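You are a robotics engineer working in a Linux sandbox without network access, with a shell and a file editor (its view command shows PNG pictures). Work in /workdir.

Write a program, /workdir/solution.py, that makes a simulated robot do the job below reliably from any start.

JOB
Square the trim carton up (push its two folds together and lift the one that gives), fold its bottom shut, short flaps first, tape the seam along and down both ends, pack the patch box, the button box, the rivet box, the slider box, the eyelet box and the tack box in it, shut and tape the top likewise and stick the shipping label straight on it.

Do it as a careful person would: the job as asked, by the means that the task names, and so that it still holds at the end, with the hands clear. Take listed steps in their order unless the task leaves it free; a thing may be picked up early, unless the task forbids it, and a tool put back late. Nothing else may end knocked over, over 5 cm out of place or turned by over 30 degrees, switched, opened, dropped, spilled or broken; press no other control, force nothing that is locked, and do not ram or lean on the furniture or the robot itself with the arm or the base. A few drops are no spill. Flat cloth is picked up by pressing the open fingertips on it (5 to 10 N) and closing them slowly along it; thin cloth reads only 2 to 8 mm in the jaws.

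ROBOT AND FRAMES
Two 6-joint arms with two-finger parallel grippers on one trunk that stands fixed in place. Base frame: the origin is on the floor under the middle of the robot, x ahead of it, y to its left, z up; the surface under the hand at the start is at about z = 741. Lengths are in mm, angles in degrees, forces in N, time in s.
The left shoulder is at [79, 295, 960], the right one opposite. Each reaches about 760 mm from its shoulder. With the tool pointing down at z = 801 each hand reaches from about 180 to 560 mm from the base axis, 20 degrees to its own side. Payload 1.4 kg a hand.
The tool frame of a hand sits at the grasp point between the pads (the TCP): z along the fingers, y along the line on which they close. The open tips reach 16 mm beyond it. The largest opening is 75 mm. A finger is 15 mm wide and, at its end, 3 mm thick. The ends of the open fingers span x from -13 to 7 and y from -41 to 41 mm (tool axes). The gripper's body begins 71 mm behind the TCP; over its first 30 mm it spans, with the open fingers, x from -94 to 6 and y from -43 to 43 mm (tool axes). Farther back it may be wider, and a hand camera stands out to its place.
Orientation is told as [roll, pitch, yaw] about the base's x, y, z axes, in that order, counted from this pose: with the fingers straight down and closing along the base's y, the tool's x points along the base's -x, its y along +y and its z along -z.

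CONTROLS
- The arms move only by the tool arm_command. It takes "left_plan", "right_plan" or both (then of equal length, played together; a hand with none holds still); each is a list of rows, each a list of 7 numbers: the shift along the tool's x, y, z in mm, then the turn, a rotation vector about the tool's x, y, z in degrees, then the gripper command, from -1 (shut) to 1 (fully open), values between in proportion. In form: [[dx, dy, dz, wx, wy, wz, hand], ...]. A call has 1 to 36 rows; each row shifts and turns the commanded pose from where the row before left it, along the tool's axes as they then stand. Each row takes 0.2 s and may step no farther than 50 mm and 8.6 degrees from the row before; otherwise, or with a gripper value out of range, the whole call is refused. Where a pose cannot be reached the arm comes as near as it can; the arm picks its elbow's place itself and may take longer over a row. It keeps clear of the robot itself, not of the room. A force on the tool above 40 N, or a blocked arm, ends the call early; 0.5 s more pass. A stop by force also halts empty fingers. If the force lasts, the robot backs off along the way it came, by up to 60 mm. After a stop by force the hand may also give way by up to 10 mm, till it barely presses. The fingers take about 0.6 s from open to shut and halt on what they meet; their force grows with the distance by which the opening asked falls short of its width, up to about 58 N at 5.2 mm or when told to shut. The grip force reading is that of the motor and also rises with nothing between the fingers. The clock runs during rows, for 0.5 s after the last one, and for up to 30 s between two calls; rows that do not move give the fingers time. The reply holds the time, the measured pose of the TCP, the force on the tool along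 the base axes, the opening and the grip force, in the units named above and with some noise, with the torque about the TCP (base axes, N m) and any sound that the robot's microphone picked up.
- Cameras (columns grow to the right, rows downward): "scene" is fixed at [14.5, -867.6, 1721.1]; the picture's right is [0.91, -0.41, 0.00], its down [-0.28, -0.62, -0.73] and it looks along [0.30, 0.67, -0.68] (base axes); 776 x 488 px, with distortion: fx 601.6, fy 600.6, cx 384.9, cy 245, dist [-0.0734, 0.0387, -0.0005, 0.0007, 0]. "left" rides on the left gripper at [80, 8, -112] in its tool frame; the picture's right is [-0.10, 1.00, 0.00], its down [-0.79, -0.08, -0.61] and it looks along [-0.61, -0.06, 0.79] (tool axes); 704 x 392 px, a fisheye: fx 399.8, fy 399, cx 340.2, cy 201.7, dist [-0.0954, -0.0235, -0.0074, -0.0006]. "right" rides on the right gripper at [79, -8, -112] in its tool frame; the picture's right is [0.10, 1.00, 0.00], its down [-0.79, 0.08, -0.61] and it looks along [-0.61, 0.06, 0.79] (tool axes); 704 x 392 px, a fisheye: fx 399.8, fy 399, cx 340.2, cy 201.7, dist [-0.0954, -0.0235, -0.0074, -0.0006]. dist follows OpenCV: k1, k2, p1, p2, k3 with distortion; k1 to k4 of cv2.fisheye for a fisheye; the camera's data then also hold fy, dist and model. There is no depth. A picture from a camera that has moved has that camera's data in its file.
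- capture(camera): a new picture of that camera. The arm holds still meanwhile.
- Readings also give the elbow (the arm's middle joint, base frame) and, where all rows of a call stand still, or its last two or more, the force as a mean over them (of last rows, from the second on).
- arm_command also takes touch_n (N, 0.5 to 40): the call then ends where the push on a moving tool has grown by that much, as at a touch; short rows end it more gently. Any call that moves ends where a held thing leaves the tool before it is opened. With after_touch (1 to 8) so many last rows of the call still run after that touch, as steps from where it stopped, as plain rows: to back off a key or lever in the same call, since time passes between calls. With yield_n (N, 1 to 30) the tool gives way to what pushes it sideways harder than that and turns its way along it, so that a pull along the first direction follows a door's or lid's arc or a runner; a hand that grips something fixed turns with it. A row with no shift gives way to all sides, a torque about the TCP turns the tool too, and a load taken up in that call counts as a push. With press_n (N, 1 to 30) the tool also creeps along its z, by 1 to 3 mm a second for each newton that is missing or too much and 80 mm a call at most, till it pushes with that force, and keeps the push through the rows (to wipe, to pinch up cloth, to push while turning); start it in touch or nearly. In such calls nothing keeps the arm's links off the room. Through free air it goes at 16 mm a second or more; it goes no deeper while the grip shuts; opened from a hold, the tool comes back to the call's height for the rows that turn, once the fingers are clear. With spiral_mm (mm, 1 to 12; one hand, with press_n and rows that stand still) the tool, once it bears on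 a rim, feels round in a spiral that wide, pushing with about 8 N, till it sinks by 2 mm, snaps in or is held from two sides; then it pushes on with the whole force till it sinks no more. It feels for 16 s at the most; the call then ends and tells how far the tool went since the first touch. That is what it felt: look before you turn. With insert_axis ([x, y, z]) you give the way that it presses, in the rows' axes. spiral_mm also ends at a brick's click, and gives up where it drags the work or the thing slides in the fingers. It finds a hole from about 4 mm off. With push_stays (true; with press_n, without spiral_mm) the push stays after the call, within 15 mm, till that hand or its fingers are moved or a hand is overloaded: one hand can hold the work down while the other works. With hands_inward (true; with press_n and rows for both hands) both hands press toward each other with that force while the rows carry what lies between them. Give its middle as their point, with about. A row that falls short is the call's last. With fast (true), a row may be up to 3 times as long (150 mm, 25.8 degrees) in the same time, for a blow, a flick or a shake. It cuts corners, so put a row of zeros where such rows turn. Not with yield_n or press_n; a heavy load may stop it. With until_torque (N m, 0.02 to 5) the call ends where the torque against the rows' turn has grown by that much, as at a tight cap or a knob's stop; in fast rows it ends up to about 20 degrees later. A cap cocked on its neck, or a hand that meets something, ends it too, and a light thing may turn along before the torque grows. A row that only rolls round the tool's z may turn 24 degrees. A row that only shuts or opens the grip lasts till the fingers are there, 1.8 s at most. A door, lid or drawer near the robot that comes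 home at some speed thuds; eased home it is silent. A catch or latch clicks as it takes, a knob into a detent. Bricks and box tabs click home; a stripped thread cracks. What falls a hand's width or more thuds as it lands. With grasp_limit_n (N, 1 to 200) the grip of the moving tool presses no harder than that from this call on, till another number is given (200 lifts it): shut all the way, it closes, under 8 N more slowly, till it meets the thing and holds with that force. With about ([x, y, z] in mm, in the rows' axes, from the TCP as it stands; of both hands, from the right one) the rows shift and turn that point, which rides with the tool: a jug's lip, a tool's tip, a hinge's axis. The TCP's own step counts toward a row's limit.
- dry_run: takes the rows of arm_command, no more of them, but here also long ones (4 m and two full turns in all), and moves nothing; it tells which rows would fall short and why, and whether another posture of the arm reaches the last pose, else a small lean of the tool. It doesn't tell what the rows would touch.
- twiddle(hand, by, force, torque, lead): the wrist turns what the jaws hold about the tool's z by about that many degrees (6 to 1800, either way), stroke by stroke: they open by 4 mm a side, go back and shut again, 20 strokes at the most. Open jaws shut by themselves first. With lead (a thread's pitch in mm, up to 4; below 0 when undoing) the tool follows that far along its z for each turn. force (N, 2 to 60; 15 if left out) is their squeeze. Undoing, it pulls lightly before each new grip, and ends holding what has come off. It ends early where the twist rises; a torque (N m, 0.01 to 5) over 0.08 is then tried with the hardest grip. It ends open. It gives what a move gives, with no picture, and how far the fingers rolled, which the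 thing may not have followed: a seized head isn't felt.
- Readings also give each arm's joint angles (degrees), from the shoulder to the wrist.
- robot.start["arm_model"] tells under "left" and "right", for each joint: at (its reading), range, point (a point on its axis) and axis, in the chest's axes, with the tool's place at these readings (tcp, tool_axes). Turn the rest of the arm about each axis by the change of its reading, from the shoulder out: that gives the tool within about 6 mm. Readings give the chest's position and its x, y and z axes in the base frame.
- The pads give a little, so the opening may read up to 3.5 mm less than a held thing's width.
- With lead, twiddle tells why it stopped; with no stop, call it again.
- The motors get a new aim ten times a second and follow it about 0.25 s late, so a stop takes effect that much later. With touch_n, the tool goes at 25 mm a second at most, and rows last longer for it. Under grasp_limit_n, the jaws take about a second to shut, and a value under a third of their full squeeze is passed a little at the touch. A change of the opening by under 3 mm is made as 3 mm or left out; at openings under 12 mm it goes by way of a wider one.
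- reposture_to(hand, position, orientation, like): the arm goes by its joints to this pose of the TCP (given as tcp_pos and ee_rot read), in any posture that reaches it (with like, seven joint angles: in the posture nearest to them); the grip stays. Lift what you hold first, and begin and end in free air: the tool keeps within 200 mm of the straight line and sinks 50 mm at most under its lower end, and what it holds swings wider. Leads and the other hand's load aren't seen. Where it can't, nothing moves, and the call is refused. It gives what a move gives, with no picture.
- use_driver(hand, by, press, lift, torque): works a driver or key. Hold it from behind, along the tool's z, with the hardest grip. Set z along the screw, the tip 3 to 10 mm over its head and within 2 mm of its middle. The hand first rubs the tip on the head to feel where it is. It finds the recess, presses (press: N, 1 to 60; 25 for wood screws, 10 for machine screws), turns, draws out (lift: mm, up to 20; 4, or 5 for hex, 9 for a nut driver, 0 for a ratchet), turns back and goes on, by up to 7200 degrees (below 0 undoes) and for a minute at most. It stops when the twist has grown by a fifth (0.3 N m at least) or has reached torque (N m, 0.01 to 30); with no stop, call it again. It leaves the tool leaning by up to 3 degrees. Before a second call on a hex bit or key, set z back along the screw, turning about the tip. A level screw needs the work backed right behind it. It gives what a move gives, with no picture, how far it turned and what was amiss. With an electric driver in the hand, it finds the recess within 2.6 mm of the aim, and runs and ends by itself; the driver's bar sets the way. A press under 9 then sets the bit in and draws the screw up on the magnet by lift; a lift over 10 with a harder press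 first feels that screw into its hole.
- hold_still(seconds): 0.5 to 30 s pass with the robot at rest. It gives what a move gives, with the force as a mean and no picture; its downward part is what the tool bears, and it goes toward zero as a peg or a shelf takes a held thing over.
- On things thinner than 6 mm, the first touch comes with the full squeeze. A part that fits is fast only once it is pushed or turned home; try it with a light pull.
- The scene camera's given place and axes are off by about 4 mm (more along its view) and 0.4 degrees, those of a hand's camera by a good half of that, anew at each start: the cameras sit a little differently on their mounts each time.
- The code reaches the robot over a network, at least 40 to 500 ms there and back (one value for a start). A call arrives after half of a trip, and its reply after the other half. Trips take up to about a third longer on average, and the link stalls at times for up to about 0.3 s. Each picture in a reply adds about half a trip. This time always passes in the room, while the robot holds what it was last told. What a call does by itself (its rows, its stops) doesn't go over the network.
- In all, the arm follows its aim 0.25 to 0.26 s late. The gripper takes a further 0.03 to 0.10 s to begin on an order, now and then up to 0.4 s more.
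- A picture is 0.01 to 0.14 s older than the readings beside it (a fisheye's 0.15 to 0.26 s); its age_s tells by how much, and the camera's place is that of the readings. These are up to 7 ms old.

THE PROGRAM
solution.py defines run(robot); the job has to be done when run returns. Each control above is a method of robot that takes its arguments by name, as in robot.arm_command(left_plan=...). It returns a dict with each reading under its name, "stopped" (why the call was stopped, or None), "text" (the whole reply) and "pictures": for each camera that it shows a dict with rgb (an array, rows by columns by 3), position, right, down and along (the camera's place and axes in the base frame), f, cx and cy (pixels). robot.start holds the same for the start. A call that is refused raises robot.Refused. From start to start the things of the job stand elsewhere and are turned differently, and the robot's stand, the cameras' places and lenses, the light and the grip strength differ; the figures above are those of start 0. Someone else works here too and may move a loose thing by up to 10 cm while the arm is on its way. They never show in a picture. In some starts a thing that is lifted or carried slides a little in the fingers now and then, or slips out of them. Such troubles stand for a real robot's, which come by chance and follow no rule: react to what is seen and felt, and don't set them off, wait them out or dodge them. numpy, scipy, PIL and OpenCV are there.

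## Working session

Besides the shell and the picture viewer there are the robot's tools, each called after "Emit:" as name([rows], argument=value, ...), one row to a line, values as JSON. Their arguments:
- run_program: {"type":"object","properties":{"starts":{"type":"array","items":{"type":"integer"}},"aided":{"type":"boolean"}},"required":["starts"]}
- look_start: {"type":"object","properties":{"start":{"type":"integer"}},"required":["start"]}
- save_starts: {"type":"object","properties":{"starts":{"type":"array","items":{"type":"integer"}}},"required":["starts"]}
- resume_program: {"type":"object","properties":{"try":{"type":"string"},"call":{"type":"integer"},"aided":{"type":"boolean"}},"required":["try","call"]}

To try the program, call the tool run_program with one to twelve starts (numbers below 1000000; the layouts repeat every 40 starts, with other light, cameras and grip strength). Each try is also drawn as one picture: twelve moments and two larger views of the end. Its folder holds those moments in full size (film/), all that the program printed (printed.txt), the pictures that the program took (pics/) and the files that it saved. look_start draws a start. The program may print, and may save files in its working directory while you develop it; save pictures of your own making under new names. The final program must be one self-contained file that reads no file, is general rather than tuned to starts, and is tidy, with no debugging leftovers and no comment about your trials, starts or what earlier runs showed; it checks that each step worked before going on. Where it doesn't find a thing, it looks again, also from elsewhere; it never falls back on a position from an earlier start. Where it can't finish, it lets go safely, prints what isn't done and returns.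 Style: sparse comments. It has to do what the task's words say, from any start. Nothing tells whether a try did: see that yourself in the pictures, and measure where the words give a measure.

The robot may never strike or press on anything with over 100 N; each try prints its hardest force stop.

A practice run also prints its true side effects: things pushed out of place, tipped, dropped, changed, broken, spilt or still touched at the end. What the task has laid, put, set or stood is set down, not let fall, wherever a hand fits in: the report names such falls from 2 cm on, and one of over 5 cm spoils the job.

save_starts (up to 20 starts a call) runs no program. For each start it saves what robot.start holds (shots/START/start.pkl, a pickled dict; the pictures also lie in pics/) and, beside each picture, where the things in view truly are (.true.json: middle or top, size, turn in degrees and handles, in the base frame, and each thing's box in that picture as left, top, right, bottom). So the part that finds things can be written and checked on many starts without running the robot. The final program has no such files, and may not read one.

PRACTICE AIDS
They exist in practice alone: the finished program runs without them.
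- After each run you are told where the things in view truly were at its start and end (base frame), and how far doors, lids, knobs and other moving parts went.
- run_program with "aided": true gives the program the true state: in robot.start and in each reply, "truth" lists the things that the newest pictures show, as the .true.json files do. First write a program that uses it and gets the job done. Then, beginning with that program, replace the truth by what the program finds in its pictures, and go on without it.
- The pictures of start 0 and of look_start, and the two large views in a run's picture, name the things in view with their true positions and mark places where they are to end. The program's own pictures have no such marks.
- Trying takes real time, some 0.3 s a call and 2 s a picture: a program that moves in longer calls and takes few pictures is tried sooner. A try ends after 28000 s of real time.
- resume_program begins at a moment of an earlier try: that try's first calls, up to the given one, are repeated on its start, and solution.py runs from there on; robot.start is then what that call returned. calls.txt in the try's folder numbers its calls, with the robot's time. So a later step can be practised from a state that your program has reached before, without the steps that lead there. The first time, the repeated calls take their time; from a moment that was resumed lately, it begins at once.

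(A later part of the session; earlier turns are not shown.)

```bash
cd /workdir && cat src/b_shapes.py src/c_calib.py src/e_grips.py
```

```text
# ---------------------------------------------------------------- the things' shapes

LONG, SHORT, FLAP, BOARD = 121.5, 86.5, 84.0, 1.75
HINGE = (50.5, 47.0, 50.5, 47.0)
BOXES = {"patch box": V(68, 50, 36), "button box": V(65, 45, 34), "rivet box": V(60, 42, 30),
         "slider box": V(60, 42, 30), "eyelet box": V(55, 40, 28), "tack box": V(55, 40, 28)}
LABEL, FEEDER_TOP = V(76, 44), 815.0
GUN_HEIGHT, ROLLER = 769.0, V(173, -36, 0)


def upright(yaw):
    """A carton's axes with the worked end on top; at yaw 0 the seam runs along y."""
    return rz(yaw) @ np.column_stack([EY, -EX, EZ])


def lying(yaw):
    """A carton's axes with the worked end toward the robot."""
    return rz(yaw) @ np.column_stack([EY, -EZ, -EX])


def heading(v):
    return math.degrees(math.atan2(v[1], v[0]))


class Carton:
    """R's columns run along the seam, across it and toward the end being worked on.

    Walls 0 to 3 face -R[:, 1], R[:, 0], R[:, 1] and -R[:, 0]; flaps 0 to 3 are theirs at that end, 4 to 7 at the other.
    """

    def __init__(self, centre, R, shear=90.0, flaps=(0,) * 8):
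        self.centre, self.R, self.shear, self.flaps = np.array(centre, float), R, shear, np.array(flaps, float)
        self.seam, self.across, self.end = R.T
        self.yaw = heading(rz(-90) @ self.seam)

    def panels(self):
        """Centre, axes and half sizes of the four walls and eight flaps."""
        slant = self.seam * cos(self.shear) + self.across * sin(self.shear)
        walls, flaps = [], [None] * 8
        for i, (out, run, half) in enumerate(((-SHORT * slant, self.seam, LONG), (LONG * self.seam, slant, SHORT),
                                              (SHORT * slant, -self.seam, LONG), (-LONG * self.seam, -slant, SHORT))):
            inward = np.cross(self.end, run)
            walls.append(block(self.centre + out, (half, HINGE[i], BOARD), np.column_stack([run, self.end, inward])))
            for k, way in ((i, self.end), (i + 4, -self.end)):
                up = way * cos(self.flaps[k]) + inward * sin(self.flaps[k])
                flaps[k] = block(self.centre + out + way * HINGE[i] + up * FLAP / 2, (half - 3, FLAP / 2, BOARD),
                                 np.column_stack([run, up, np.cross(run, up)]))
        return walls + flaps

    def rested(self, place, R, lift=0.0):
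        """The same carton, set on the table elsewhere."""
        moved = Carton(V(*place[:2], 0), R, self.shear, self.flaps)
        moved.centre[2] = TABLE + 1 + lift - min(c[2] - np.abs(T[2]) @ half for c, T, half in moved.panels())
        return moved

    def other_end(self):
        return Carton(self.centre, self.R @ np.diag([1, -1, -1]), 180 - self.shear, self.flaps[[6, 5, 4, 7, 2, 1, 0, 3]])

    def hinge(self, i):
        """The middle of a flap's crease on the standing carton, and the way out of its wall."""
        centre, R, _ = self.panels()[i]
        return centre + EZ * HINGE[i], -R[:, 2]

    def top(self):
        return self.centre + EZ * (HINGE[0] + BOARD)


def box_at(name, x, y, yaw):
    return block((x, y, TABLE + BOXES[name][2] / 2), BOXES[name] / 2, rz(yaw))


def gun_blocks(origin, R):
    """The gun's origin lies 65 mm ahead of the middle of its handle; R's columns run ahead, toward the roll and up."""
    return [block(origin + R @ V(*at), half, R) for at, half in
            (((-62, 0, 0), (63, 12, 16)), ((61, 28, 0), (56, 56, 29)), ((140, -15, 0), (43, 32, 29)))]


def feeder_block(label, overhang=30):
    """The label's R has its first column along its short side, pointing off the feeder."""
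    centre, R = label
    return block(V(*centre[:2], TABLE + 36) - R[:, 0] * (61 - overhang / 2), (55 + overhang / 2, 57, 37), R)


def footprint(blocks):
    """The corners of level blocks, halfway up."""
    return np.array([centre + R @ (half * V(i, j, 0)) for centre, R, half in blocks for i in (1, -1) for j in (1, -1)])


def distance(points, blocks):
    return min((np.linalg.norm(np.maximum(np.abs((np.asarray(points) - centre) @ R) - half, 0), axis=1).min()
                for centre, R, half in blocks), default=999)


# ---------------------------------------------------------------- self-calibration

# For each arm: joint zeros, shift of its base, shift and turn of its camera; and how far each may be off.
SPREAD = V(0.4, 0.5, 0.5, 4, 2.5, 4, 2, 2, 2, 2.4, 2.4, 2.4, 0.25, 0.25, 0.25)


def soften(r):
    """Residuals whose squares grow only slowly for outliers."""
    return np.sign(r) * np.sqrt(np.log1p(r * r))


def finger_mask(cam):
    """True where a hand camera sees past its own fingers, open or shut."""
    mask = np.hypot(*(np.mgrid[:cam.h, :cam.w][::-1] - cam.c[:, None, None])) < 0.86 * cam.f[0]
    mask = mask.astype(np.uint8)
    outline = [(90, 392), (90, 300), (225, 135), (275, 135), (275, 310), (415, 310), (415, 125), (470, 125), (615, 295), (615, 392)]
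    return cv2.fillPoly(mask, [np.array(outline)], 0)


def keypoints(cam):
    grey = cv2.cvtColor(cam.rgb, cv2.COLOR_RGB2GRAY)
    points, words = cv2.SIFT_create(contrastThreshold=0.025).detectAndCompute(grey, finger_mask(cam))
    if len(points) < 2:
        return np.zeros((2, 3)), np.zeros((2, 128))
    return cam.rays([k.pt for k in points]) @ cam.R, np.sqrt(words / words.sum(1, keepdims=True))


def ray_misses(places, turns, pairs):
    """By how many pixels the two rays of each matched point miss each other."""
    i, j = pairs[:, 0].astype(int), pairs[:, 1].astype(int)
    a, b = np.einsum("nij,nj->ni", turns[i], pairs[:, 2:5]), np.einsum("nij,nj->ni", turns[j], pairs[:, 5:8])
    base = places[j] - places[i]
    return 400 * (np.cross(a, b) * base).sum(1) / np.sqrt((np.cross(a, base) ** 2 + np.cross(b, base) ** 2).sum(1) + 1e-9)


def fit_errors(kin, views):
    """The arms' hidden errors, from hand pictures of the same still scene."""
    found = [keypoints(view) for view in views]
    pairs = []
    for i, (rays_i, words_i) in enumerate(found):
        for j, (rays_j, words_j) in enumerate(found[:i]):
            apart = np.sqrt(np.maximum(2 - 2 * words_i @ words_j.T, 0))
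            best, two = apart.argmin(1), np.partition(apart, 1, axis=1)
            good = np.flatnonzero((two[:, 0] < 0.72 * two[:, 1]) & (apart.argmin(0)[best] == np.arange(len(best))))
            if len(good) >= 6:
                pairs += [(i, j, *rays_i[k], *rays_j[best[k]]) for k in good[::1 + len(good) // 60]]
    if len(pairs) < 300:
        raise Failed("the hand cameras show too little to calibrate the arms")
    pairs = np.array(pairs)
    home = {s: kin[s].ik(V(400, 300 * SIGN[s], 800), R_DOWN, V(0, 40, 110, 30, 90, 0))[0] for s in SIDES}

    def errors(x):
        out = {s: e * SPREAD for s, e in zip(SIDES, x.reshape(2, -1))}
        for s, e in out.items():
            e[6:9] += kin[s].chain(home[s])[0] - kin[s].chain(home[s] + e[:6] + kin[s].sag(home[s]))[0]
        return out

    def misses(x):
        error = errors(x)
        places, turns = zip(*[camera_pose(kin[view.side], view, error[view.side]) for view in views])
        return ray_misses(np.array(places), np.array(turns), pairs)

    x = np.zeros(2 * len(SPREAD))
    for scale in (16, 5, 2, 0.8):
        x = least_squares(lambda x, scale=scale: np.r_[soften(misses(x) / scale) * 0.4, x], x, max_nfev=10).x
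    note("calibration: %d pairs, median miss %.2f px" % (len(pairs), np.median(np.abs(misses(x)))))
    return errors(x)


# ---------------------------------------------------------------- how the hands meet the things

PAD = V(-3, 0, 8)
NO_LOAD = np.zeros((0, 4))


def box_grip(box, axis, flip, lean=0, twist=0, off=0):
    """The jaws close along the box's length (axis 0) or width (axis 1)."""
    centre, R, half = box
    side = np.cross(R[:, 2], turn(R[:, 2], twist) @ R[:, axis] * flip)
    H = axes(-R[:, 2] * cos(lean) - side * sin(lean), side)
    return centre + R[:, 2] * (half[2] - 9) + side * off - H @ PAD, H


def approach(pose, by=85, lift=50):
    return [pose, back(pose, by), raised(pose, lift)]


def holding(held, centre, R):
    """The hand's pose that brings a thing, given in the hand's frame, to a place."""
    H = R @ held[1].T
    return centre - H @ held[0], H


def in_hand(hand, centre, R):
    return hand[1].T @ (centre - hand[0]), hand[1].T @ R


def gun_grip(gun, flip):
    """Flip 1 has the camera over the handle's end; flip -1, the grip for taping, has it over the roll."""
    origin, G = gun
    tilt = 25 if flip > 0 else 20
    fingers, closing = V(sin(tilt), 0, -cos(tilt)), EY * flip
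    return origin + G @ V(-35, 0, -6), G @ np.column_stack([np.cross(closing, fingers), closing, fingers])


def gun_spheres(held):
    S = np.array([(x, 0, 0, 15) for x in range(-125, 0, 24)] + [(169, -24, z, 12) for z in (-17, 0, 17)]
                 + [(61 + 30 * cos(t), 32 + 30 * sin(t), z, 22) for t in range(0, 360, 60) for z in (-9, 9)]
                 + [(125, -10, z, 14) for z in (-16, 16)], float)
    return np.column_stack([S[:, :3] @ held[1].T + held[0], S[:, 3]])


def label_grip(label, side, pitch, off=0, up=0):
    """One finger over the label's free edge and one under it."""
    centre, R = label
    ahead = rz(side) @ -R[:, 0]
    H = axes(ahead * cos(pitch) - EZ * sin(pitch), np.cross(EZ, ahead))
    return centre + R @ V(9 + off, 0.3 * side, up) - H @ TIP, H


def nip(carton):
    """A grip on the long flap that stands up on the robot's left."""
    return carton.hinge(2)[0] + carton.seam * 40 + EZ * 62, axes(-EZ * cos(40) - carton.seam * sin(40), carton.seam)


def fingertip_on_flap(carton, i, angle, radius, lean, gap, tilt, off=0):
    """The pose, and the point of the inner fingertip, that lie on flap i folded in by angle."""
    crease, out = carton.hinge(i)
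    near = np.cross(EZ, out) * -np.sign(np.cross(EZ, out)[0])
    fingers, inward = -out * sin(lean) - EZ * cos(lean), -out * cos(lean) + EZ * sin(lean)
    R = axes(fingers * cos(tilt) - near * sin(tilt), near * cos(tilt) + fingers * sin(tilt))
    tip = V(7, (gap / 2 + 1) * np.sign(R[:, 1] @ inward), 16)
    at = crease + (EZ * cos(angle) - out * sin(angle)) * radius + (out * cos(angle) + EZ * sin(angle)) * (BOARD + off)
    return (at - R @ tip, R, opening(abs(gap))), tip


def fingertips_astride(carton, along, gap, up=0, aside=0):
    """The pose, and the point between the fingertips, with one finger on either side of the seam."""
    R = axes(-EZ * cos(35) - carton.seam * sin(35), carton.seam)
    tip = V(7, 0, 16)
    return (carton.top() + carton.seam * along + EZ * up - carton.across * aside - R @ tip, R, opening(gap)), tip


class Squaring:
    """Fingertip poses about the lying carton, measured from the crease that stays on the table."""
    FLANK, PUSHER, PRESSER = V(-3, 6.5, -2), V(-3, -37.5, 16), V(-3, 38.5, 16)
    # Angle of the rising wall, and roll and pitch of the finger that leads it.
    ARC = ((20, 18, 0), (32, 14, 0), (45, 7, 0), (60, 0, -5), (75, -8, -10), (90, -16, -17), (102, -24, -23), (112, -28, -28))

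    def __init__(self, carton):
        self.right, self.far = -carton.seam, -carton.end
        self.pivot = V(*carton.centre[:2], TABLE + 1) + self.right * (LONG - SHORT * cos(carton.shear))

    def butt(self, tip):
        """Takes the carton to lie against the left fingertip."""
        self.pivot = self.pivot + self.right * ((tip - self.pivot) @ self.right + 2 * LONG + 4)

    def finger(self, u, h, roll, pitch=0, point=TIP, grip=SHUT):
        R = turn(self.far, roll) @ axes(-EZ, -self.far) @ turn(EY, pitch)
        return (self.pivot + self.right * u + EZ * h - R @ point, R, grip), point

    def left_fold(self, off=0, h=1):
        return self.finger(-2 * LONG - 4 - off, h, -52)

    def right_fold(self, off, h=1):
        return self.finger(2 * SHORT + off, h, np.interp(h, (5, 30), (36, 22)))

    def arc(self, angle, roll, pitch, off=0):
        return self.finger((2 * SHORT + 2) * cos(angle) + off, (2 * SHORT + 2) * sin(angle) + 2, roll, pitch, self.FLANK)

    def astride(self, angle, point=PUSHER, off=0, up=0):
        """The open right hand over the risen fold: one finger behind its wall, the other on top."""
        u = 171 * cos(angle) + 3 * sin(angle) - 26 * min(0.4, cos(angle) / sin(angle))
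        return self.finger(u + off, 170 * sin(angle) - 18 + up, 22, 0, self.PUSHER, OPEN)[0], point

    def on_top(self, s, near, pitch, h=8):
        (p, *rest), point = self.finger(-190 if s == "left" else 90, h, -20 * SIGN[s], pitch)
        return (p - self.far * near, *rest), point

    def key_poses(self, s):
        if s == "left":
            return [pose for pose, _ in (self.left_fold(14), self.left_fold(14, 45), self.left_fold(120, 70))]
        return [pose for pose, _ in (self.right_fold(20), self.right_fold(20, 45), *(self.arc(*row) for row in self.ARC[1::2]),
                                     *map(self.astride, (60, 90, 135)))]


class Clamp:
    """The carton held between the shut fingertips of both hands, by its end walls (axis 0) or long walls (axis 1)."""
    LEAN = 38

    def __init__(self, carton, axis, place, R):
        self.start, self.axis = carton, axis
        spin = rotvec(R @ carton.R.T)
        self.way = [carton.rested(carton.centre[:2] * (1 - f) + V(*place) * f, from_rotvec(spin * f) @ carton.R, 17)
                    for f in np.linspace(0, 1, 10)] + [carton.rested(place, R, -8)]
        centres, _, halves = zip(*carton.panels())
        self.hub = carton.R.T @ (np.average(centres, 0, [h[0] * h[1] for h in halves]) - carton.centre) + 12 * R[2]

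    def hand(self, s, carton, camera, pitch, off=0):
        """The pose, the way out of the wall and the touching point."""
        out = self.start.R[:, self.axis] * np.sign(self.start.R[1, self.axis]) * SIGN[s]
        along = unit(np.cross(out * SIGN[s], EZ)) * sin(pitch) - EZ * cos(pitch)
        out, along = (carton.R @ self.start.R.T @ v for v in (out, along))
        H = axes(along * cos(self.LEAN) - out * sin(self.LEAN), np.cross(along, out) * SIGN[s] * camera)
        tip = TIP + EY * 3 * np.sign(-H[:, 1] @ out)
        at = carton.centre + carton.R @ self.hub + out * ((LONG, SHORT)[self.axis] + BOARD + off)
        return (at - H @ tip, H, SHUT), out, tip

    def options(self, s):
        stages = [(self.start, 35), (self.start, 0), *((c, 0) for c in self.way[1::2] + self.way[-1:]), (self.way[-1], 35)]
        for how in ((camera, pitch) for camera in (-1, 1) for pitch in range(80, -51, -5)):
            yield how, [self.hand(s, carton, *how, off)[0] for carton, off in stages]


class Taping:
    """Commands for the gun's roller and the left fingertips, measured from the middle of the carton's top."""

    def __init__(self, arms, carton, held):
        self.arms, self.carton, self.held = arms, carton, held
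        self.roller, self.trim = held[0] + held[1] @ ROLLER, np.zeros(3)

    def astride(self, along, gap, up=0, aside=0, force=0):
        pose, tip = fingertips_astride(self.carton, along, gap, up, aside)
        return self.arms.bend("left", pose, -EZ * force, tip)

    def beside(self, force, off=0):
        pose, tip = fingertip_on_flap(self.carton, 0, 90, 34, 35, 0, 30, off)
        return self.arms.bend("left", pose, -EZ * force, tip)

    def gun(self, along, up, lean, push=0, lift=0):
        seam = self.carton.seam
        ahead, roll_side = -EZ * cos(lean) - seam * sin(lean), EZ * sin(lean) - seam * cos(lean)
        G = np.column_stack([ahead, roll_side, np.cross(ahead, roll_side)])
        at = self.carton.top() + seam * along + EZ * up + self.trim
        return self.arms.bend("right", holding(self.held, at - G @ ROLLER, G), seam * push + EZ * lift, self.roller)

    def roll(self, *rows, level=False):
        """Leads the roller on, making up for its sideways drift, and with level also for its height."""
        carton = self.carton
        for row in rows:
            self.arms.go(right=self.gun(*row), step=8)
            miss = carton.top() + carton.seam * row[0] + EZ * row[1] - self.arms.point("right", self.roller)
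            self.trim += 0.6 * (carton.across * (miss @ carton.across) + EZ * miss[2] * level)
            note("roll %s" % (row,), REC.job, roller=self.roller)
```

```bash
cd /workdir && cat src/f_job.py src/g_tape.py
```

```text
# ---------------------------------------------------------------- the job

# Joint angles, left and right, that show the table from many sides and tell the arms' errors apart.
LOOKS = (((2, -1, 94, 75, 90, 2), (46, 2, 116, 31, 116, 22)), ((6, 29, 59, 77, 79, -35), (39, 29, 78, 53, 109, 11)),
         ((5, 40, 67, 75, 84, -85), (48, 1, 121, 12, 109, -11)), ((-14, 17, 134, -49, 57, -55), (6, 14, 129, 17, 25, 79)),
         ((-15, 16, 112, 63, 37, -49), (8, 35, 83, 46, 52, -64)), ((46, 32, 86, 61, 132, 66), (-16, 29, 123, -42, 33, 80)),
         ((33, 2, 128, 11, 111, 47), (-15, 14, 119, 6, 56, -57)), ((45, 13, 104, 2, 133, -23), (1, 12, 85, 64, 103, 31)),
         ((41, 11, 109, 46, 127, -95), (-34, 8, 84, 75, 89, -3)), ((34, -11, 96, 71, 83, -16), (34, -11, 96, 71, 83, -16)))
SEARCH = ((5, -4, 95, 78, 90, 0), (-25, -4, 95, 78, 90, 0), (34, -11, 96, 71, 83, -16), (5, 25, 65, 80, 90, 0))
WATCH, ASIDE = V(*LOOKS[-1][0]), V(-25, -5, 92, 70, 90, 0)

# Angle, radius, lean, jaw gap, torque and slope of the push, as the fingertips follow a flap.
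# A finger only grips while it lies within some 40 degrees of the card, hence the small leans at first.
BRACE = (0, -8, 33, 75)
SHORT_FOLD = ((0, 70, 30, 75, 60, 75), (15, 70, 22, 75, 220, 60), (28, 69, 11, 75, 300, 47), (40, 67, 2, 75, 330, 37), (58, 64, 16, 75, 360, 22),
              (75, 62, 26, 75, 380, 10), (90, 61, 30, 75, 400, 0), (105, 60, 28, 73, 420, 0), (120, 60, 26, 62, 440, 0),
              (135, 60, 24, 50, 400, 0), (146, 60, 20, 40, 260, 0), (158, 60, 12, 28, 140, 0))
LONG_FOLD = ((0, 72, 32, 75, 80, 75), (10, 72, 28, 75, 240, 65), (20, 72, 20, 75, 360, 55), (30, 71, 20, 75, 430, 45), (45, 68, 26, 75, 470, 33),
             (60, 66, 30, 75, 480, 20), (75, 64, 31, 75, 480, 10), (90, 62, 30, 75, 520, 0))

# Across the seam and height of each box's inner lower edge, and its roll while it is set down.
# Two stacks in the middle leave the short flaps room to be bent in.
SLOTS = dict(zip(BOXES, ((-12, 0, 14), (7, 0, 4), (-15, 36, 8), (9, 34, 4), (-16, 66, 5), (10, 64, 4))))


def in_work_area(spot):
    return spot[1] < np.interp(spot[0], (520, 660), (300, 190))


class Job:
    def __init__(self, robot):
        self.arms = Arms(robot)
        self.carton = self.gun = self.gun_home = self.gun_held = self.label = self.table = None
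        self.boxes, self.aside = {}, 0.0

    # ------------------------------------------------------------ looking

    def survey(self):
        arms = self.arms
        arms.room["unknown"] = [block((500, 0, 760), (350, 700, 75)), block((760, 0, 860), (140, 400, 140))]
        views = []
        for left, right in LOOKS:
            arms.travel(left=V(*left), right=V(*right), grip=OPEN, still=2, margin=20)
            views += [arms.picture(s) for s in SIDES]
        arms.correct(fit_errors(arms.nominal, views))
        for view in views:
            view.p, view.R = camera_pose(arms.nominal[view.side], view, arms.error[view.side])
        self.table = Table(views)
        self.expect(find_flat_carton(views))
        self.label, self.gun = find_label(views), find_gun(views)
        self.boxes = {name: find_box(views, name) for name in BOXES}
        self.aside = float(np.clip(0.35 * (self.label[0][1] + 400), -10, 45))
        del arms.room["unknown"]
        arms.room.update(feeder=[feeder_block(self.label)], gun=gun_blocks(*self.gun), leaflet=self.table.leaflet)
        self.mind_boxes()

    def expect(self, carton):
        self.carton = carton
        self.arms.room["carton"] = carton.panels()

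    def watch(self, sides=SIDES):
        """Looks at the carton from above and takes over where and how it stands."""
        self.arms.travel(grip=OPEN, still=2, **{s: WATCH for s in sides})
        self.expect(fit_carton([self.arms.picture(s) for s in sides], self.carton))
        return self.carton

    def park(self, s):
        if np.abs(self.arms.aim(s) - PARK).max() > 5:
            self.arms.travel(**{s: PARK})

    def mind_boxes(self, but=None):
        self.arms.room["boxes"] = [box for name, box in self.boxes.items() if name != but]

    # ------------------------------------------------------------ squaring and moving the carton

    def squaring_room(self, carton):
        outline = np.array([carton.centre + carton.seam * u + carton.end * v for u in range(-208, 209, 52) for v in (-135, 0, 135)])
        with self.arms.supposing(OPEN, "carton", "table"):
            near = [b for name in ("feeder", "gun", "leaflet", "boxes") for b in self.arms.room[name]]
            return min(distance(outline, near), *(self.arms.ease(s, Squaring(carton).key_poses(s)) for s in SIDES))

    def centre_flat_carton(self):
        """Drags the flat carton under two fingertips to where both hands get at its folds."""
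        arms, carton = self.arms, self.carton
        places = [(x, y) for x in range(400, 309, -15) for y in range(-140, -49, 15) if self.table.holds(V((x - 70, y)))]
        goal = max((carton.rested(place, lying(yaw)) for place in places for yaw in (0, 5, -5)),
                   key=lambda c: min(self.squaring_room(c), 22) - abs(c.yaw) / 2 - abs(c.centre[0] - 400) / 20 - abs(c.centre[1] + 100) / 30)
        note("flat carton from %s %.0f to %s %.0f room %.0f" % (carton.centre, carton.yaw, goal.centre, goal.yaw, self.squaring_room(goal)))
        good = self.squaring_room(carton) > min(14, self.squaring_room(goal) - 3) and carton.centre[0] < 425
        if abs(carton.yaw) < 10 and (good or norm(carton.centre - goal.centre) < 16):
            return
        lag = {s: np.zeros(3) for s in SIDES}
        with arms.supposing(SHUT, "carton", "table"):
            how = {s: max(itertools.product((0, 35), (0, -12, -24)), key=lambda how, s=s: how[1] / 20 + min(
                15, arms.ease(s, [Squaring(at).on_top(s, *how, h)[0] for at in (carton, goal) for h in (0, 55)]))) for s in SIDES}

        def pressing(at, force, h=8):
            aims = {s: Squaring(at).on_top(s, *how[s], h) for s in SIDES}
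            return {s: arms.bend(s, pose, lag[s] - EZ * force, tip) for s, (pose, tip) in aims.items()}

        arms.travel(grip=SHUT, **pressing(carton, 0, 55))
        del arms.room["carton"]
        arms.go(step=12, **pressing(carton, 8))
        for f in (0.15, 0.35, 0.55, 0.75, 0.9, 1, 1):
            at = carton.rested(carton.centre + (goal.centre - carton.centre) * f, lying(carton.yaw + (goal.yaw - carton.yaw) * f * f))
            arms.go(step=12, **pressing(at, 8))
            lag.update({s: np.clip(0.4 * lag[s] + 0.6 * arms.force(s, TIP), -7, 7) * V(1, 1, 0) for s in SIDES})
            note("drag %.1f lag %s %s" % (f, *lag.values()), self)
        lag.update({s: np.zeros(3) for s in SIDES})
        arms.go(step=12, **pressing(goal, 0, 55))
        self.expect(goal)
        self.watch()

    def squeeze(self, plan, left, right, push, down=(4, 0), step=8):
        """Both hands push toward each other; returns the height of the right fingertip."""
        arms = self.arms
        arms.go(step=step, **{s: arms.bend(s, pose, plan.right * SIGN[s] * push - EZ * weight, point)
                              for s, (pose, point), weight in zip(SIDES, (left, right), down)})
        note("both %d" % push, self, plan.pivot, plan.right)
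        return arms.point("right", right[1])[2]

    def lead(self, plan, angle, right):
        torque = min(700, 100 + 20 * (angle - self.carton.shear))
        push = torque * (LONG + SHORT * cos(angle)) / (2 * LONG * SHORT * sin(angle))
        self.squeeze(plan, plan.left_fold(), right, push, (6, torque / (2 * LONG)))
        plan.butt(self.arms.point("left", TIP))

    def open_up(self):
        """Squeezes the folds of the flat carton till it gives, and leads the right one up and over."""
        arms, plan = self.arms, Squaring(self.carton)
        arms.travel(left=plan.left_fold(14, 45)[0], right=plan.right_fold(20, 45)[0], grip=SHUT, margin=20)
        del arms.room["carton"]
        self.squeeze(plan, plan.left_fold(12), plan.right_fold(20), 0, (3, 2), 15)
        plan.butt(arms.point("left", TIP))
        self.squeeze(plan, plan.left_fold(), plan.right_fold(0), 5, (5, 1))
        lifted = self.squeeze(plan, plan.left_fold(), plan.right_fold(0, 34), 8)
        for push in range(12, 33, 4):
            if self.squeeze(plan, plan.left_fold(), plan.right_fold(0, 34), push, step=5) > lifted + 9:
                break
        for row in plan.ARC:
            self.lead(plan, row[0], plan.arc(*row))
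        arms.go(left=[plan.left_fold()[0], plan.left_fold(15, 5)[0], plan.left_fold(40, 40)[0]], step=12,
                right=[plan.arc(90, -16, -17)[0], plan.arc(60, 0, -5, 10)[0], plan.arc(55, 0, -5, 50)[0]])
        self.expect(Carton(self.carton.centre, self.carton.R, 55).rested(plan.pivot - plan.right * (LONG - SHORT * cos(55)), self.carton.R))

    def overbend(self):
        """Bends the half-open carton past square, so that it springs back to square."""
        arms, shear, plan = self.arms, self.carton.shear, Squaring(self.carton)
        arms.travel(left=plan.left_fold(14, 45)[0], right=plan.astride(shear, off=22, up=25)[0], grip={"left": SHUT, "right": OPEN}, margin=20)
        del arms.room["carton"]
        self.squeeze(plan, plan.left_fold(12), plan.astride(shear, off=18), 0, (3, 0), 15)
        plan.butt(arms.point("left", TIP))
        for angle in [*np.arange(shear, 95, 14), 100, 108]:
            self.lead(plan, angle, plan.astride(angle))

        def press(angle, push, down, off=0, up=0):
            pose, point = plan.astride(angle, plan.PRESSER, off, up)
            return arms.bend("right", pose, -plan.right * push - EZ * down, point)

        arms.go(left=[plan.left_fold(45, 25)[0], plan.left_fold(120, 70)[0]], right=press(110, 2, 6), step=20)
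        arms.go(right=[press(angle, 2.5, 10) for angle in (112, 123, 135)], step=8)
        note("over", self, plan.pivot, plan.right)
        arms.go(right=arms.cmd["right"], rows=12)
        arms.go(right=[press(122, 0, 3), press(105, 0, 0, 5, 4), press(90, 0, 0, 15, 15), press(80, 0, 0, 25, 65)], step=12)
        self.expect(Carton(self.carton.centre, self.carton.R, 87).rested(plan.pivot - plan.right * LONG, self.carton.R))

    def square_up(self):
        for _ in range(6):
            if self.carton.shear < 30:
                self.centre_flat_carton()
                self.open_up()
            else:
                self.overbend()
            if self.watch().shear > 78:
                return
        raise Failed("the carton does not stay square")

    def clamp(self, axis, place, R):
        """The least room that a carry leaves with the best grips of both hands, and that carry."""
        clamp = Clamp(self.carton, axis, place, R)
        with self.arms.supposing(SHUT, "carton"):
            rooms, clamp.how = zip(*(self.arms.easiest(s, clamp.options(s), 18 if self.carton.R[2, 1] < -0.5 and self.carton.flaps.max() < 45 else 99) for s in SIDES))
        note("clamp %s %s" % (np.round(rooms), clamp.how))
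        return min(rooms), clamp

    def carry(self, clamp):
        arms = self.arms

        def poses(stages):
            hands = {s: [(clamp.hand(s, carton, *how, off), force) for carton, off, force in stages] for s, how in zip(SIDES, clamp.how)}
            return {s: [arms.bend(s, pose, (EZ * 0.055 - out) * force, tip) for (pose, out, tip), force in hands[s]] for s in SIDES}

        arms.travel(grip=SHUT, **{s: way[0] for s, way in poses([(clamp.start, 35, 0)]).items()})
        del arms.room["carton"]
        arms.go(step=10, **poses([(clamp.start, 0, 0), (clamp.start, 0, 10)]))
        for way in (clamp.way[:5], clamp.way[5:]):
            arms.go(step=14, **poses([(carton, 0, 10) for carton in way]))
            note("carry", self, clamp=clamp)
        arms.go(step=12, **poses([(clamp.way[-1], 0, 0), (clamp.way[-1], 35, 0)]))
        self.expect(self.carton.rested(clamp.way[-1].centre, clamp.way[-1].R))
        self.watch()

    def bring(self, place, R):
        """Carries the carton to a place between both hands."""
        room, clamp = self.clamp(0, place, R)
        if room < -4:
            raise Failed("the hands cannot carry the carton from where it is")
        self.carry(clamp)

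    def tip_over(self, place):
        """A quarter turn away from the robot."""
        self.bring(place, np.round(turn(EY, 90) @ self.carton.R))

    def stand_on_its_top(self):
        self.bring((430, -15), lying(0))
        self.tip_over((380, -10))

    def swing_round(self, place, yaw):
        """Turns the carton back from the slant that it has for taping."""
        if self.carton.yaw > 43 and self.clamp(0, place, upright(yaw))[0] < 8:
            self.carry(self.clamp(1, (420, -25), upright(38))[1])
        self.bring(place, upright(yaw))

    def turn_over(self):
        self.swing_round((435, 0), 0)
        self.tip_over((415, 0))
        self.tip_over((380, 15))
        self.expect(self.carton.other_end())

    def slide(self, place, yaw):
        """Slides the open carton by a long flap."""
        arms, carton = self.arms, self.carton
        way = [carton.rested(carton.centre[:2] * (1 - f) + place * f, upright(carton.yaw * (1 - f) + yaw * f)) for f in np.linspace(0, 1, 9)]
        arms.travel(left=back(nip(carton), 75), right=ASIDE, grip=opening(45))
        arms.go(left=nip(carton), step=20)
        arms.jaws("left", SHUT, grasp_limit_n=200)
        del arms.room["carton"]
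        arms.go(left=[nip(c) for c in way[1:]], step=15)
        arms.reach("left", nip(way[-1]), 2, tolerance=4)
        arms.jaws("left", opening(45))
        arms.go(left=back(arms.cmd["left"], 80))
        self.expect(way[-1])
        self.watch()

    # ------------------------------------------------------------ folding

    def fold(self, flaps, tilts, plan, away):
        """Each hand in turn folds a flap, pushing as much harder as it lags, while the other braces the wall across."""
        arms, carton = self.arms, self.carton
        flaps, tilts = dict(zip(SIDES, flaps)), dict(zip(SIDES, tilts))

        def touch(s, row, off=0):
            return fingertip_on_flap(carton, flaps[s], *row[:4], np.interp(row[0], (45, 90), tilts[s]), off)

        rows, forces = {"left": BRACE, "right": plan[0]}, dict.fromkeys(SIDES, np.zeros(3))
        arms.travel(grip=OPEN, **{s: touch(s, rows[s], 28)[0] for s in SIDES})
        note("at the flaps", self)
        del arms.room["carton"]
        for other, s in OTHER.items():
            out, extra = carton.hinge(flaps[s])[1], 0.5
            if rows[s] == BRACE:
                arms.go(step=15, **{s: [touch(s, row, 12)[0] for row in (BRACE, plan[0])]})
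            for rows[s] in plan:
                angle, radius, _, _, torque, slope = rows[s]
                normal = -out * cos(angle - 4) - EZ * sin(angle - 4)
                forces[s] = (-out * sin(slope) - EZ * cos(slope)) * torque / (radius * sin(angle + slope)) + normal * extra
                forces[other] = forces[other] * EZ - out * (forces[s] @ out) * (angle < 100)
                aims = {hand: touch(hand, rows[hand]) for hand in SIDES}
                arms.go(step=9, **{hand: arms.bend(hand, pose, forces[hand], tip) for hand, (pose, tip) in aims.items()})
                extra = float(np.clip(extra + 0.75 * (arms.force(s, aims[s][1]) - forces[s]) @ normal, 0, 13 - torque / radius))
                note("fold %d extra %.1f" % (angle, extra), self)
        arms.go(rows=10, **arms.cmd)
        arms.go(step=12, **{s: [touch(s, row)[0] for row in away] for s in SIDES})

    def fold_short_flaps(self):
        if abs(self.carton.yaw) > 18:
            self.slide(V(390, 10), 0)
        self.fold((1, 3), ((28, 14), (28, 14)), SHORT_FOLD, ((120, 60, 26, 70), (90, 61, 30, 75), (60, 64, 38, 75), (30, 120, 50, 75)))
        self.carton.flaps[[1, 3]] = 92
        self.expect(self.carton)
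        self.watch()

    def fold_long_flaps(self):
        self.slide(V(405, self.aside - 55), 50)
        self.fold((0, 2), ((42, 39), (12, 3)), LONG_FOLD, ((70, 64, 35, 75), (45, 68, 42, 75), (25, 125, 42, 75)))
        self.carton.flaps[[0, 2]] = 48
        self.expect(self.carton)
        self.watch()

    # ------------------------------------------------------------ the tape gun

    def take_gun(self, flip):
        arms = self.arms
        arms.travel(right=back(gun_grip(self.gun, flip), 90), grip=opening(60), still=2)
        self.gun = fit_gun([arms.picture("right")], self.gun)
        pose = gun_grip(self.gun, flip)
        del arms.room["gun"]
        arms.reach("right", back(pose, 35), 2, 20)
        arms.reach("right", pose, 2)
        arms.jaws("right", SHUT, grasp_limit_n=200)
        self.gun_held = in_hand(pose, *self.gun)
        arms.load["right"] = gun_spheres(self.gun_held)
        arms.weight["right"] = 4.4, self.gun_held[0] + self.gun_held[1] @ V(45, 15, 0)
        arms.go(right=raised(pose, 80), step=15)
        note("gun w %.1f" % arms.width("right"))

    def put_gun(self, gun):
        arms = self.arms
        pose = holding(self.gun_held, *gun)
        arms.travel(right=raised(pose, 70), speed=0.7)
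        arms.go(right=raised(pose, 3), step=12)
        arms.weight["right"] = 0.0, np.zeros(3)
        arms.go(right=pose, rows=4)
        arms.jaws("right", opening(60))
        arms.load["right"], self.gun_held = NO_LOAD, None
        arms.go(right=[back(pose, 90)] * 3)
        self.gun = fit_gun([arms.picture("right")], gun)
        arms.room["gun"] = gun_blocks(*self.gun)

    def regrip_spot(self):
        spots = itertools.product(range(270, 391, 20), range(-680, -419, 20), range(15, 76, 10))
        for x, y, yaw in sorted(spots, key=lambda spot: abs(spot[0] - 330) + abs(spot[1] + 530 - self.aside) / 2 + abs(spot[2] - 45)):
            gun = V(x, y, GUN_HEIGHT) + rz(yaw) @ EX * 35, rz(yaw)
            corners = footprint(gun_blocks(*gun))
            if not self.table.holds(corners) or corners[:, 1].max() > self.aside - 280:
                continue
            with self.arms.supposing(opening(60), "gun", "table"):
                if (min(distance(corners, self.arms.room["feeder"]), distance(footprint(self.arms.room["feeder"]), gun_blocks(*gun))) > 22
                        and min(self.arms.ease("right", approach(gun_grip(gun, flip), 90, 80)) for flip in (1, -1)) > 8):
                    return gun
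        raise Failed("there is no room to regrip the tape gun")

    def ready_gun(self):
        """Lays the gun down turned, so that it can be taken in the grip for taping."""
        spot = self.regrip_spot()
        note("regrip at %s %.0f" % (spot[0], heading(spot[1][:, 0])))
        self.take_gun(1)
        self.gun_home = self.gun
        self.put_gun(spot)

    def return_gun(self):
        self.take_gun(1)
        self.put_gun(self.gun_home)

    def tape(self):
        """Up the far end, along the seam and down the near end, while the left hand holds the flaps down."""
        arms, carton, rest = self.arms, self.carton, self.gun
        self.take_gun(-1)
        plan = Taping(arms, carton, self.gun_held)
        arms.travel(left=plan.astride(50, 72, 85), grip=opening(72))
        carton.flaps[[0, 2]] = 90
        del arms.room["carton"]
        arms.go(left=[plan.astride(50, gap, up, 0, force) for up, gap, force in ((50, 72, 2), (35, 62, 12), (18, 52, 15), (0, 48, 17))], step=10)
        self.expect(carton)
        arms.travel(right=plan.gun(-140, 35, -3), speed=0.7, still=2)
        note("over the seam", self, roller=plan.roller, cams=("left",))
        arms.go(right=[plan.gun(-175, 25, -3), plan.gun(-175, -50, -3)], step=15)
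        plan.roll((-155, -56, -3), (-138, -56, -3, 2), (-136, -56, -3, 5), level=True)
        plan.roll((-136, -42, -3, 5, 1), (-136, -27, -3, 5, 1), (-136, -12, -2, 5, 1), (-136, -6, -1, 1.5, 1), (-135, 10, 1, 1, 0), (-122, 13, 3, 1, -2),
                  (-110, 12, 4, 1, -7), (-80, 12, 6, 1, -8), (-48, 12, 7, 1, -10))
        arms.go(left=[plan.astride(60, 48, 12), plan.astride(50, 0, 20, 52), plan.beside(0, 12), plan.beside(16)], step=12)
        plan.roll((-10, 12, 9, 1, -8), (30, 12, 15, 1, -7), (65, 12, 24, 1, -7), (92, 12, 33, 1, -6), (108, 12, 39, 0, -5), (124, 10, 44, 0, -2))
        plan.roll((136, -4, 46), (136, -22, 46), (134, -22, 46, -2), (134, -24, 46, -5, -1), level=True)
        plan.roll(*((134, up, 46, -6, -2) for up in (-36, -49, -62)))
        arms.go(right=[plan.gun(*row) for row in ((134, -62, 46), (150, -62, 42), (165, -60, 35), (175, -54, 30), (175, -10, 25),
                                                  (160, 70, 25), (160, 150, 15))], step=10)
        arms.go(left=plan.beside(0, 60))
        self.put_gun(rest)
        self.watch()
```

```bash
cd /workdir && cat src/h_boxes.py src/i_label.py src/z_run.py t1.py t2.py t3.py
```

```text
    # ------------------------------------------------------------ the boxes

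    def packing_grip(self, box):
        return self.arms.easiest("left", [(how, approach(box_grip(box, *how))) for how in ((1, 1, 0, 0, -10), (1, -1, 0, 0, -10))])

    def look_for(self, name):
        """Lets go, and looks the table over till a box is found."""
        arms = self.arms
        for s in SIDES:
            arms.load[s] = NO_LOAD
            if arms.point(s, TIP)[2] < TABLE + 90:
                arms.go(**{s: back(arms.cmd[s], 50, OPEN)})
        self.mind_boxes(name)
        self.park("right")
        for joints in SEARCH:
            arms.travel(left=V(*joints), grip=OPEN, still=2)
            box = find_box([arms.picture("left")], name)
            if box:
                self.boxes[name] = box
                return self.mind_boxes()
        raise Failed("the %s is not to be seen" % name)

    def pick(self, s, name, how):
        """Picks a box up; returns its pose in the hand."""
        arms, guess = self.arms, self.boxes[name]
        self.mind_boxes()
        self.park(OTHER[s])
        arms.travel(grip=OPEN, still=2, **{s: back(box_grip(guess, *how), 85)})
        box = self.boxes[name] = fit_box([arms.picture(s)], name, guess)
        if norm(box[0] - guess[0]) > 12 or norm(rotvec(box[1] @ guess[1].T)) > 10:
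            raise Lost("the %s has been moved" % name)
        self.mind_boxes(name)
        pose = box_grip(box, *how)
        arms.reach(s, back(pose, 30), 3, 20)
        arms.reach(s, pose)
        arms.jaws(s, SHUT, grasp_limit_n=14)
        width = arms.jaws(s, SHUT)
        if not -5 < width - 2 * box[2][how[0]] < 3 + abs(how[3]) / 3:
            raise Lost("the %s is not in the fingers" % name)
        centre, R = in_hand(arms.pose(s), box[0], box[1])
        held = centre * V(1, 0, 1), R
        arms.load[s] = np.array([[*held[0] + R @ ((box[2] - 14) * V(i, j, -1)), 16] for i in (1, -1) for j in (1, -1)])
        arms.go(step=20, **{s: raised(arms.cmd[s], 50)})
        note("picked %s %s w %.1f %.1f" % (name, how, width, arms.width(s)))
        return held

    def plan_shift(self, name, keep_free):
        """The hand, grip and goal that move a box to a free spot, best to one from which it can be packed; or None."""
        arms, box = self.arms, self.boxes[name]
        self.mind_boxes(name)
        others = np.array([b[0][:2] for b in arms.room["boxes"]] + [(0, 0)])
        grips = [(axis, flip, lean, twist) for twist in (0, 15, -15, 30, -30) for lean in (0, 15, 25, 35, 42, 50)
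                 for axis in (1, 0) for flip in (1, -1) if axis or not twist or BOXES[name][0] < 60]
        grips.sort(key=lambda how: 2 * (how[0] == 0 and BOXES[name][0] > 60) + (how[2] > 45))
        grid = [V(x, y) for x in range(270, 641, 20) for y in range(100, 561, 20)]
        grid = [p for p in grid if self.table.holds(p + V((1, 1), (1, -1), (-1, 1), (-1, -1)) * 38) and norm(p - box[0][:2]) > 30
                and distance([V(*p, TABLE + 15)], arms.room["carton"] + arms.room["leaflet"]) > 50]

        def merit(spot):
            return min(np.linalg.norm(others - spot, axis=1).min(), 100) - abs(norm(spot - V(60, 300)) - 370) / 6 - abs(spot[1] - 380) / 20

        for s in SIDES:
            spots = sorted((p for p in grid if (not keep_free(p) if s == "left" else norm(p - V(60, -300)) < 660)), key=merit)[:-40:-2]
            for how in grips:
                if arms.ease(s, approach(box_grip(box, *how)), 5) < 6:
                    continue
                for spot in spots:
                    goals = [box_at(name, *spot, yaw) for yaw in range(0, 360, 15)]
                    rooms = [arms.ease(s, approach(box_grip(goal, *how), 70), 7) for goal in goals]
                    ranked = [(min(room, max(self.packing_grip(goal)[0], 7.5)), k) for k, (room, goal) in enumerate(zip(rooms, goals)) if room > 8]
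                    if ranked:
                        note("shift %s %s %s from %s to %s room %.0f" % (name, s, how, box[0][:2], spot, max(ranked)[0]))
                        return s, how, goals[max(ranked)[1]]
        return None

    def shift_one(self, names, keep_free):
        """Moves the first of these boxes that can be moved; tells whether there was one."""
        for name in names:
            with self.arms.supposing(OPEN):
                plan = self.plan_shift(name, keep_free)
            if plan:
                try:
                    self.set_down(plan[0], name, self.pick(plan[0], name, plan[1]), plan[2])
                except Lost as e:
                    note("lost: %s" % e)
                    self.look_for(name)
                return True
        return False

    def neighbours(self, names):
        return [other for other, box in self.boxes.items() if other not in names
                and min(norm(box[0] - self.boxes[name][0]) for name in names) < 150]

    def set_down(self, s, name, held, goal):
        arms = self.arms
        pose = holding(held, *goal[:2])
        arms.travel(**{s: raised(pose, 50)})
        arms.reach(s, raised(pose, -2), step=20)
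        arms.jaws(s, OPEN)
        arms.load[s] = NO_LOAD
        arms.go(**{s: [back(arms.cmd[s], 70)] * 3})
        self.boxes[name] = fit_box([arms.picture(s)], name, goal)
        self.mind_boxes()

    def clear_work_area(self, must=True):
        for _ in range(14):
            names = sorted((name for name, box in self.boxes.items() if in_work_area(box[0])), key=lambda name: self.boxes[name][0][0])
            if not names or not self.shift_one(names + self.neighbours(names) * must, in_work_area):
                break
        self.mind_boxes()

    def make_room(self):
        self.clear_work_area(must=False)
        self.centre_flat_carton()
        self.clear_work_area()

    def pack(self, name):
        arms, carton = self.arms, self.carton
        for _ in range(4):
            self.mind_boxes(name)
            with arms.supposing(OPEN):
                room, how = self.packing_grip(self.boxes[name])
            if room > 6 or not self.shift_one([name] + self.neighbours([name]), lambda spot: spot[1] < 250):
                break
        if room <= 6:
            raise Failed("the %s cannot be reached" % name)
        held = self.pick("left", name, how)
        side, height, roll = SLOTS[name]
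        half, out = BOXES[name] / 2, np.sign(side)
        floor = V(*carton.centre[:2], TABLE + 4)

        def over_slot(up):
            tilt, R = turn(carton.seam, roll * out), carton.R
            R = R @ rz(180) if holding(held, floor, R)[1][:, 0] @ carton.seam < 0 else R
            return holding(held, floor + EZ * (height + up) + carton.across * side + tilt @ (carton.across * out * half[1] + EZ * half[2]), tilt @ R)

        way = [(floor + EZ * z - carton.seam * (10 + 100 * tip) + carton.across * 6,
                axes(-EZ - (carton.seam + carton.across * 0.6) * tip, carton.seam)) for z, tip in ((240, 0.25), (160, 0), (85 + height * 0.9, 0))]
        arms.travel(left=way[0])
        arms.go(left=way[1:], step=25)
        arms.reach("left", over_slot(40), 3, tolerance=2)
        arms.reach("left", over_slot(-1))
        arms.jaws("left", opening(2 * half[1] + 7))
        arms.load["left"] = NO_LOAD
        arms.reach("left", back(over_slot(0), 28))
        arms.go(left=way[:0:-1], step=25)
        note("packed", self, cams=("left",))
        arms.go(left=way[0])
        del self.boxes[name]

    def pack_all(self):
        self.slide(V(392, 35), -15)
        for name in BOXES:
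            for _ in range(4):
                try:
                    self.pack(name)
                    break
                except Lost as e:
                    note("lost: %s" % e)
                    self.look_for(name)
        self.watch()

    # ------------------------------------------------------------ the label

    def take_label(self):
        """Peels the label off the feeder; returns how far the fingers are turned from its short side."""
        arms = self.arms

        def way(side):
            return [label_grip(self.label, side, 25, off, up) for off, up in ((45, 10), (25, 0), (0, 0), (6, 14), (30, 50))]

        arms.room["feeder"] = [feeder_block(self.label, 0)]
        arms.jaws("right", opening(28))
        side = arms.easiest("right", [(side, way(side)) for side in (0, 10, 20, -10, 30)], 14)[1]
        arms.travel(right=way(side)[0], still=2)
        self.label = fit_label([arms.picture("right")], self.label) or self.label
        arms.reach("right", way(side)[1], 3)
        arms.reach("right", way(side)[2], 2)
        for grip in (opening(16), opening(10), opening(4)):
            arms.jaws("right", grip)
        arms.jaws("right", SHUT, grasp_limit_n=200)
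        arms.go(right=way(side)[3:], step=6)
        arms.room["feeder"] = [feeder_block(self.label)]
        note("label taken, side %d" % side, self, cams=("right",))
        return side

    def stick_label(self):
        """The right hand lays the label across a long flap; the left holds it down, then presses it on all over."""
        self.swing_round((420, 0), -15)
        arms, carton = self.arms, self.carton
        spot = carton.top() + carton.across * 42, np.column_stack([-carton.seam, -carton.across, EZ])

        def finger(u, v, up, force=0):
            at = (label[0] + label[1] @ V(u, v, 0) - carton.top()) @ carton.R
            pose, tip = fingertips_astride(carton, at[0], 0, up, -at[1])
            return arms.bend("left", pose, -EZ * force, tip)

        side, label = self.take_label(), spot
        arms.travel(right=label_grip(spot, side, 35, -6, 50))
        arms.reach("right", label_grip(spot, side, 35, -6, 28), 3)
        arms.go(right=[label_grip(spot, side, 35, -5, 14), arms.bend("right", label_grip(spot, side, 35, -2, 3), -EZ * 3, TIP)], step=4)
        arms.travel(left=back(finger(-9, 0, 0), 75), grip=SHUT, still=2)
        label = fit_label([arms.picture("left")], spot) or spot
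        arms.reach("left", finger(-9, 0, 14), 2)
        arms.go(left=[finger(-9, 0, 0, 7)] * 3, step=4)
        note("label held", self, cams=("right",))
        arms.go(right=(*label_grip(spot, side, 35, -2, 6), opening(6)), rows=4)
        arms.go(right=[label_grip(spot, side, 35, off, up) for off, up in ((12, 7), (30, 10))], step=4)
        arms.go(right=label_grip(spot, side, 35, 60, 60), left=finger(-9, 0, 14), step=12)
        for v in (0, 15, 30, -15, -30):
            arms.go(left=[finger(u, v, *how) for u in (-13, 0, 13) for how in ((12,), (0, 6), (0, 6), (12,))], step=9)
        arms.go(left=[back(finger(0, 0, 12), 70)] * 3)
        fit_label([arms.picture("left")], spot)
        self.watch()


def steps(job):
    return (("look the table over", job.survey), ("make room for the carton", job.make_room),
            ("square the carton up", job.square_up), ("stand it bottom up", job.stand_on_its_top),
            ("get the tape gun ready", job.ready_gun), ("fold the short bottom flaps", job.fold_short_flaps),
            ("fold the long bottom flaps", job.fold_long_flaps), ("tape the bottom", job.tape), ("turn the carton over", job.turn_over),
            ("pack the boxes", job.pack_all), ("fold the short top flaps", job.fold_short_flaps),
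            ("fold the long top flaps", job.fold_long_flaps), ("tape the top", job.tape), ("put the tape gun back", job.return_gun),
            ("stick the label on", job.stick_label))
def run(robot):
    job = mkjob(robot)
    if play(job, 0): inspect(job)
def run(robot):
    global SPY
    job = mkjob(robot)
    for k in range(RESUME["step"] + 1 if RESUME else 0, 20):
        SPY = k in (5, 6, 7, 11, 12)
        if not play(job, k, k): return
def run(robot):
    global SPY
    job = mkjob(robot); a = job.arms; plan = Taping(a, job.carton, job.gun_held)
    p = plan.gun(134, -62, 46, -6, -2); plan.trim += a.cmd["right"][0] + a.cmd["right"][1] @ plan.roller - p[0] - p[1] @ plan.roller
    print(plan.trim); note("start", job, roller=plan.roller)
    for lean in range(42, 9, -4):
        plan.roll((134, -62, lean, -4, -1))
        if "snap" in str(a.last.get("heard")): break
    a.picture("scene")
    plan.roll((134, -62, lean), (155, -62, lean), (170, -40, lean))
    a.picture("scene")
    a.go(left=plan.beside(0, 60)); a.travel(left=ASIDE)
    plan.roll((170, 0, 25), (160, 70, 25), (160, 120, 15))
    job.put_gun(job.gun); job.watch(); inspect(job)
```

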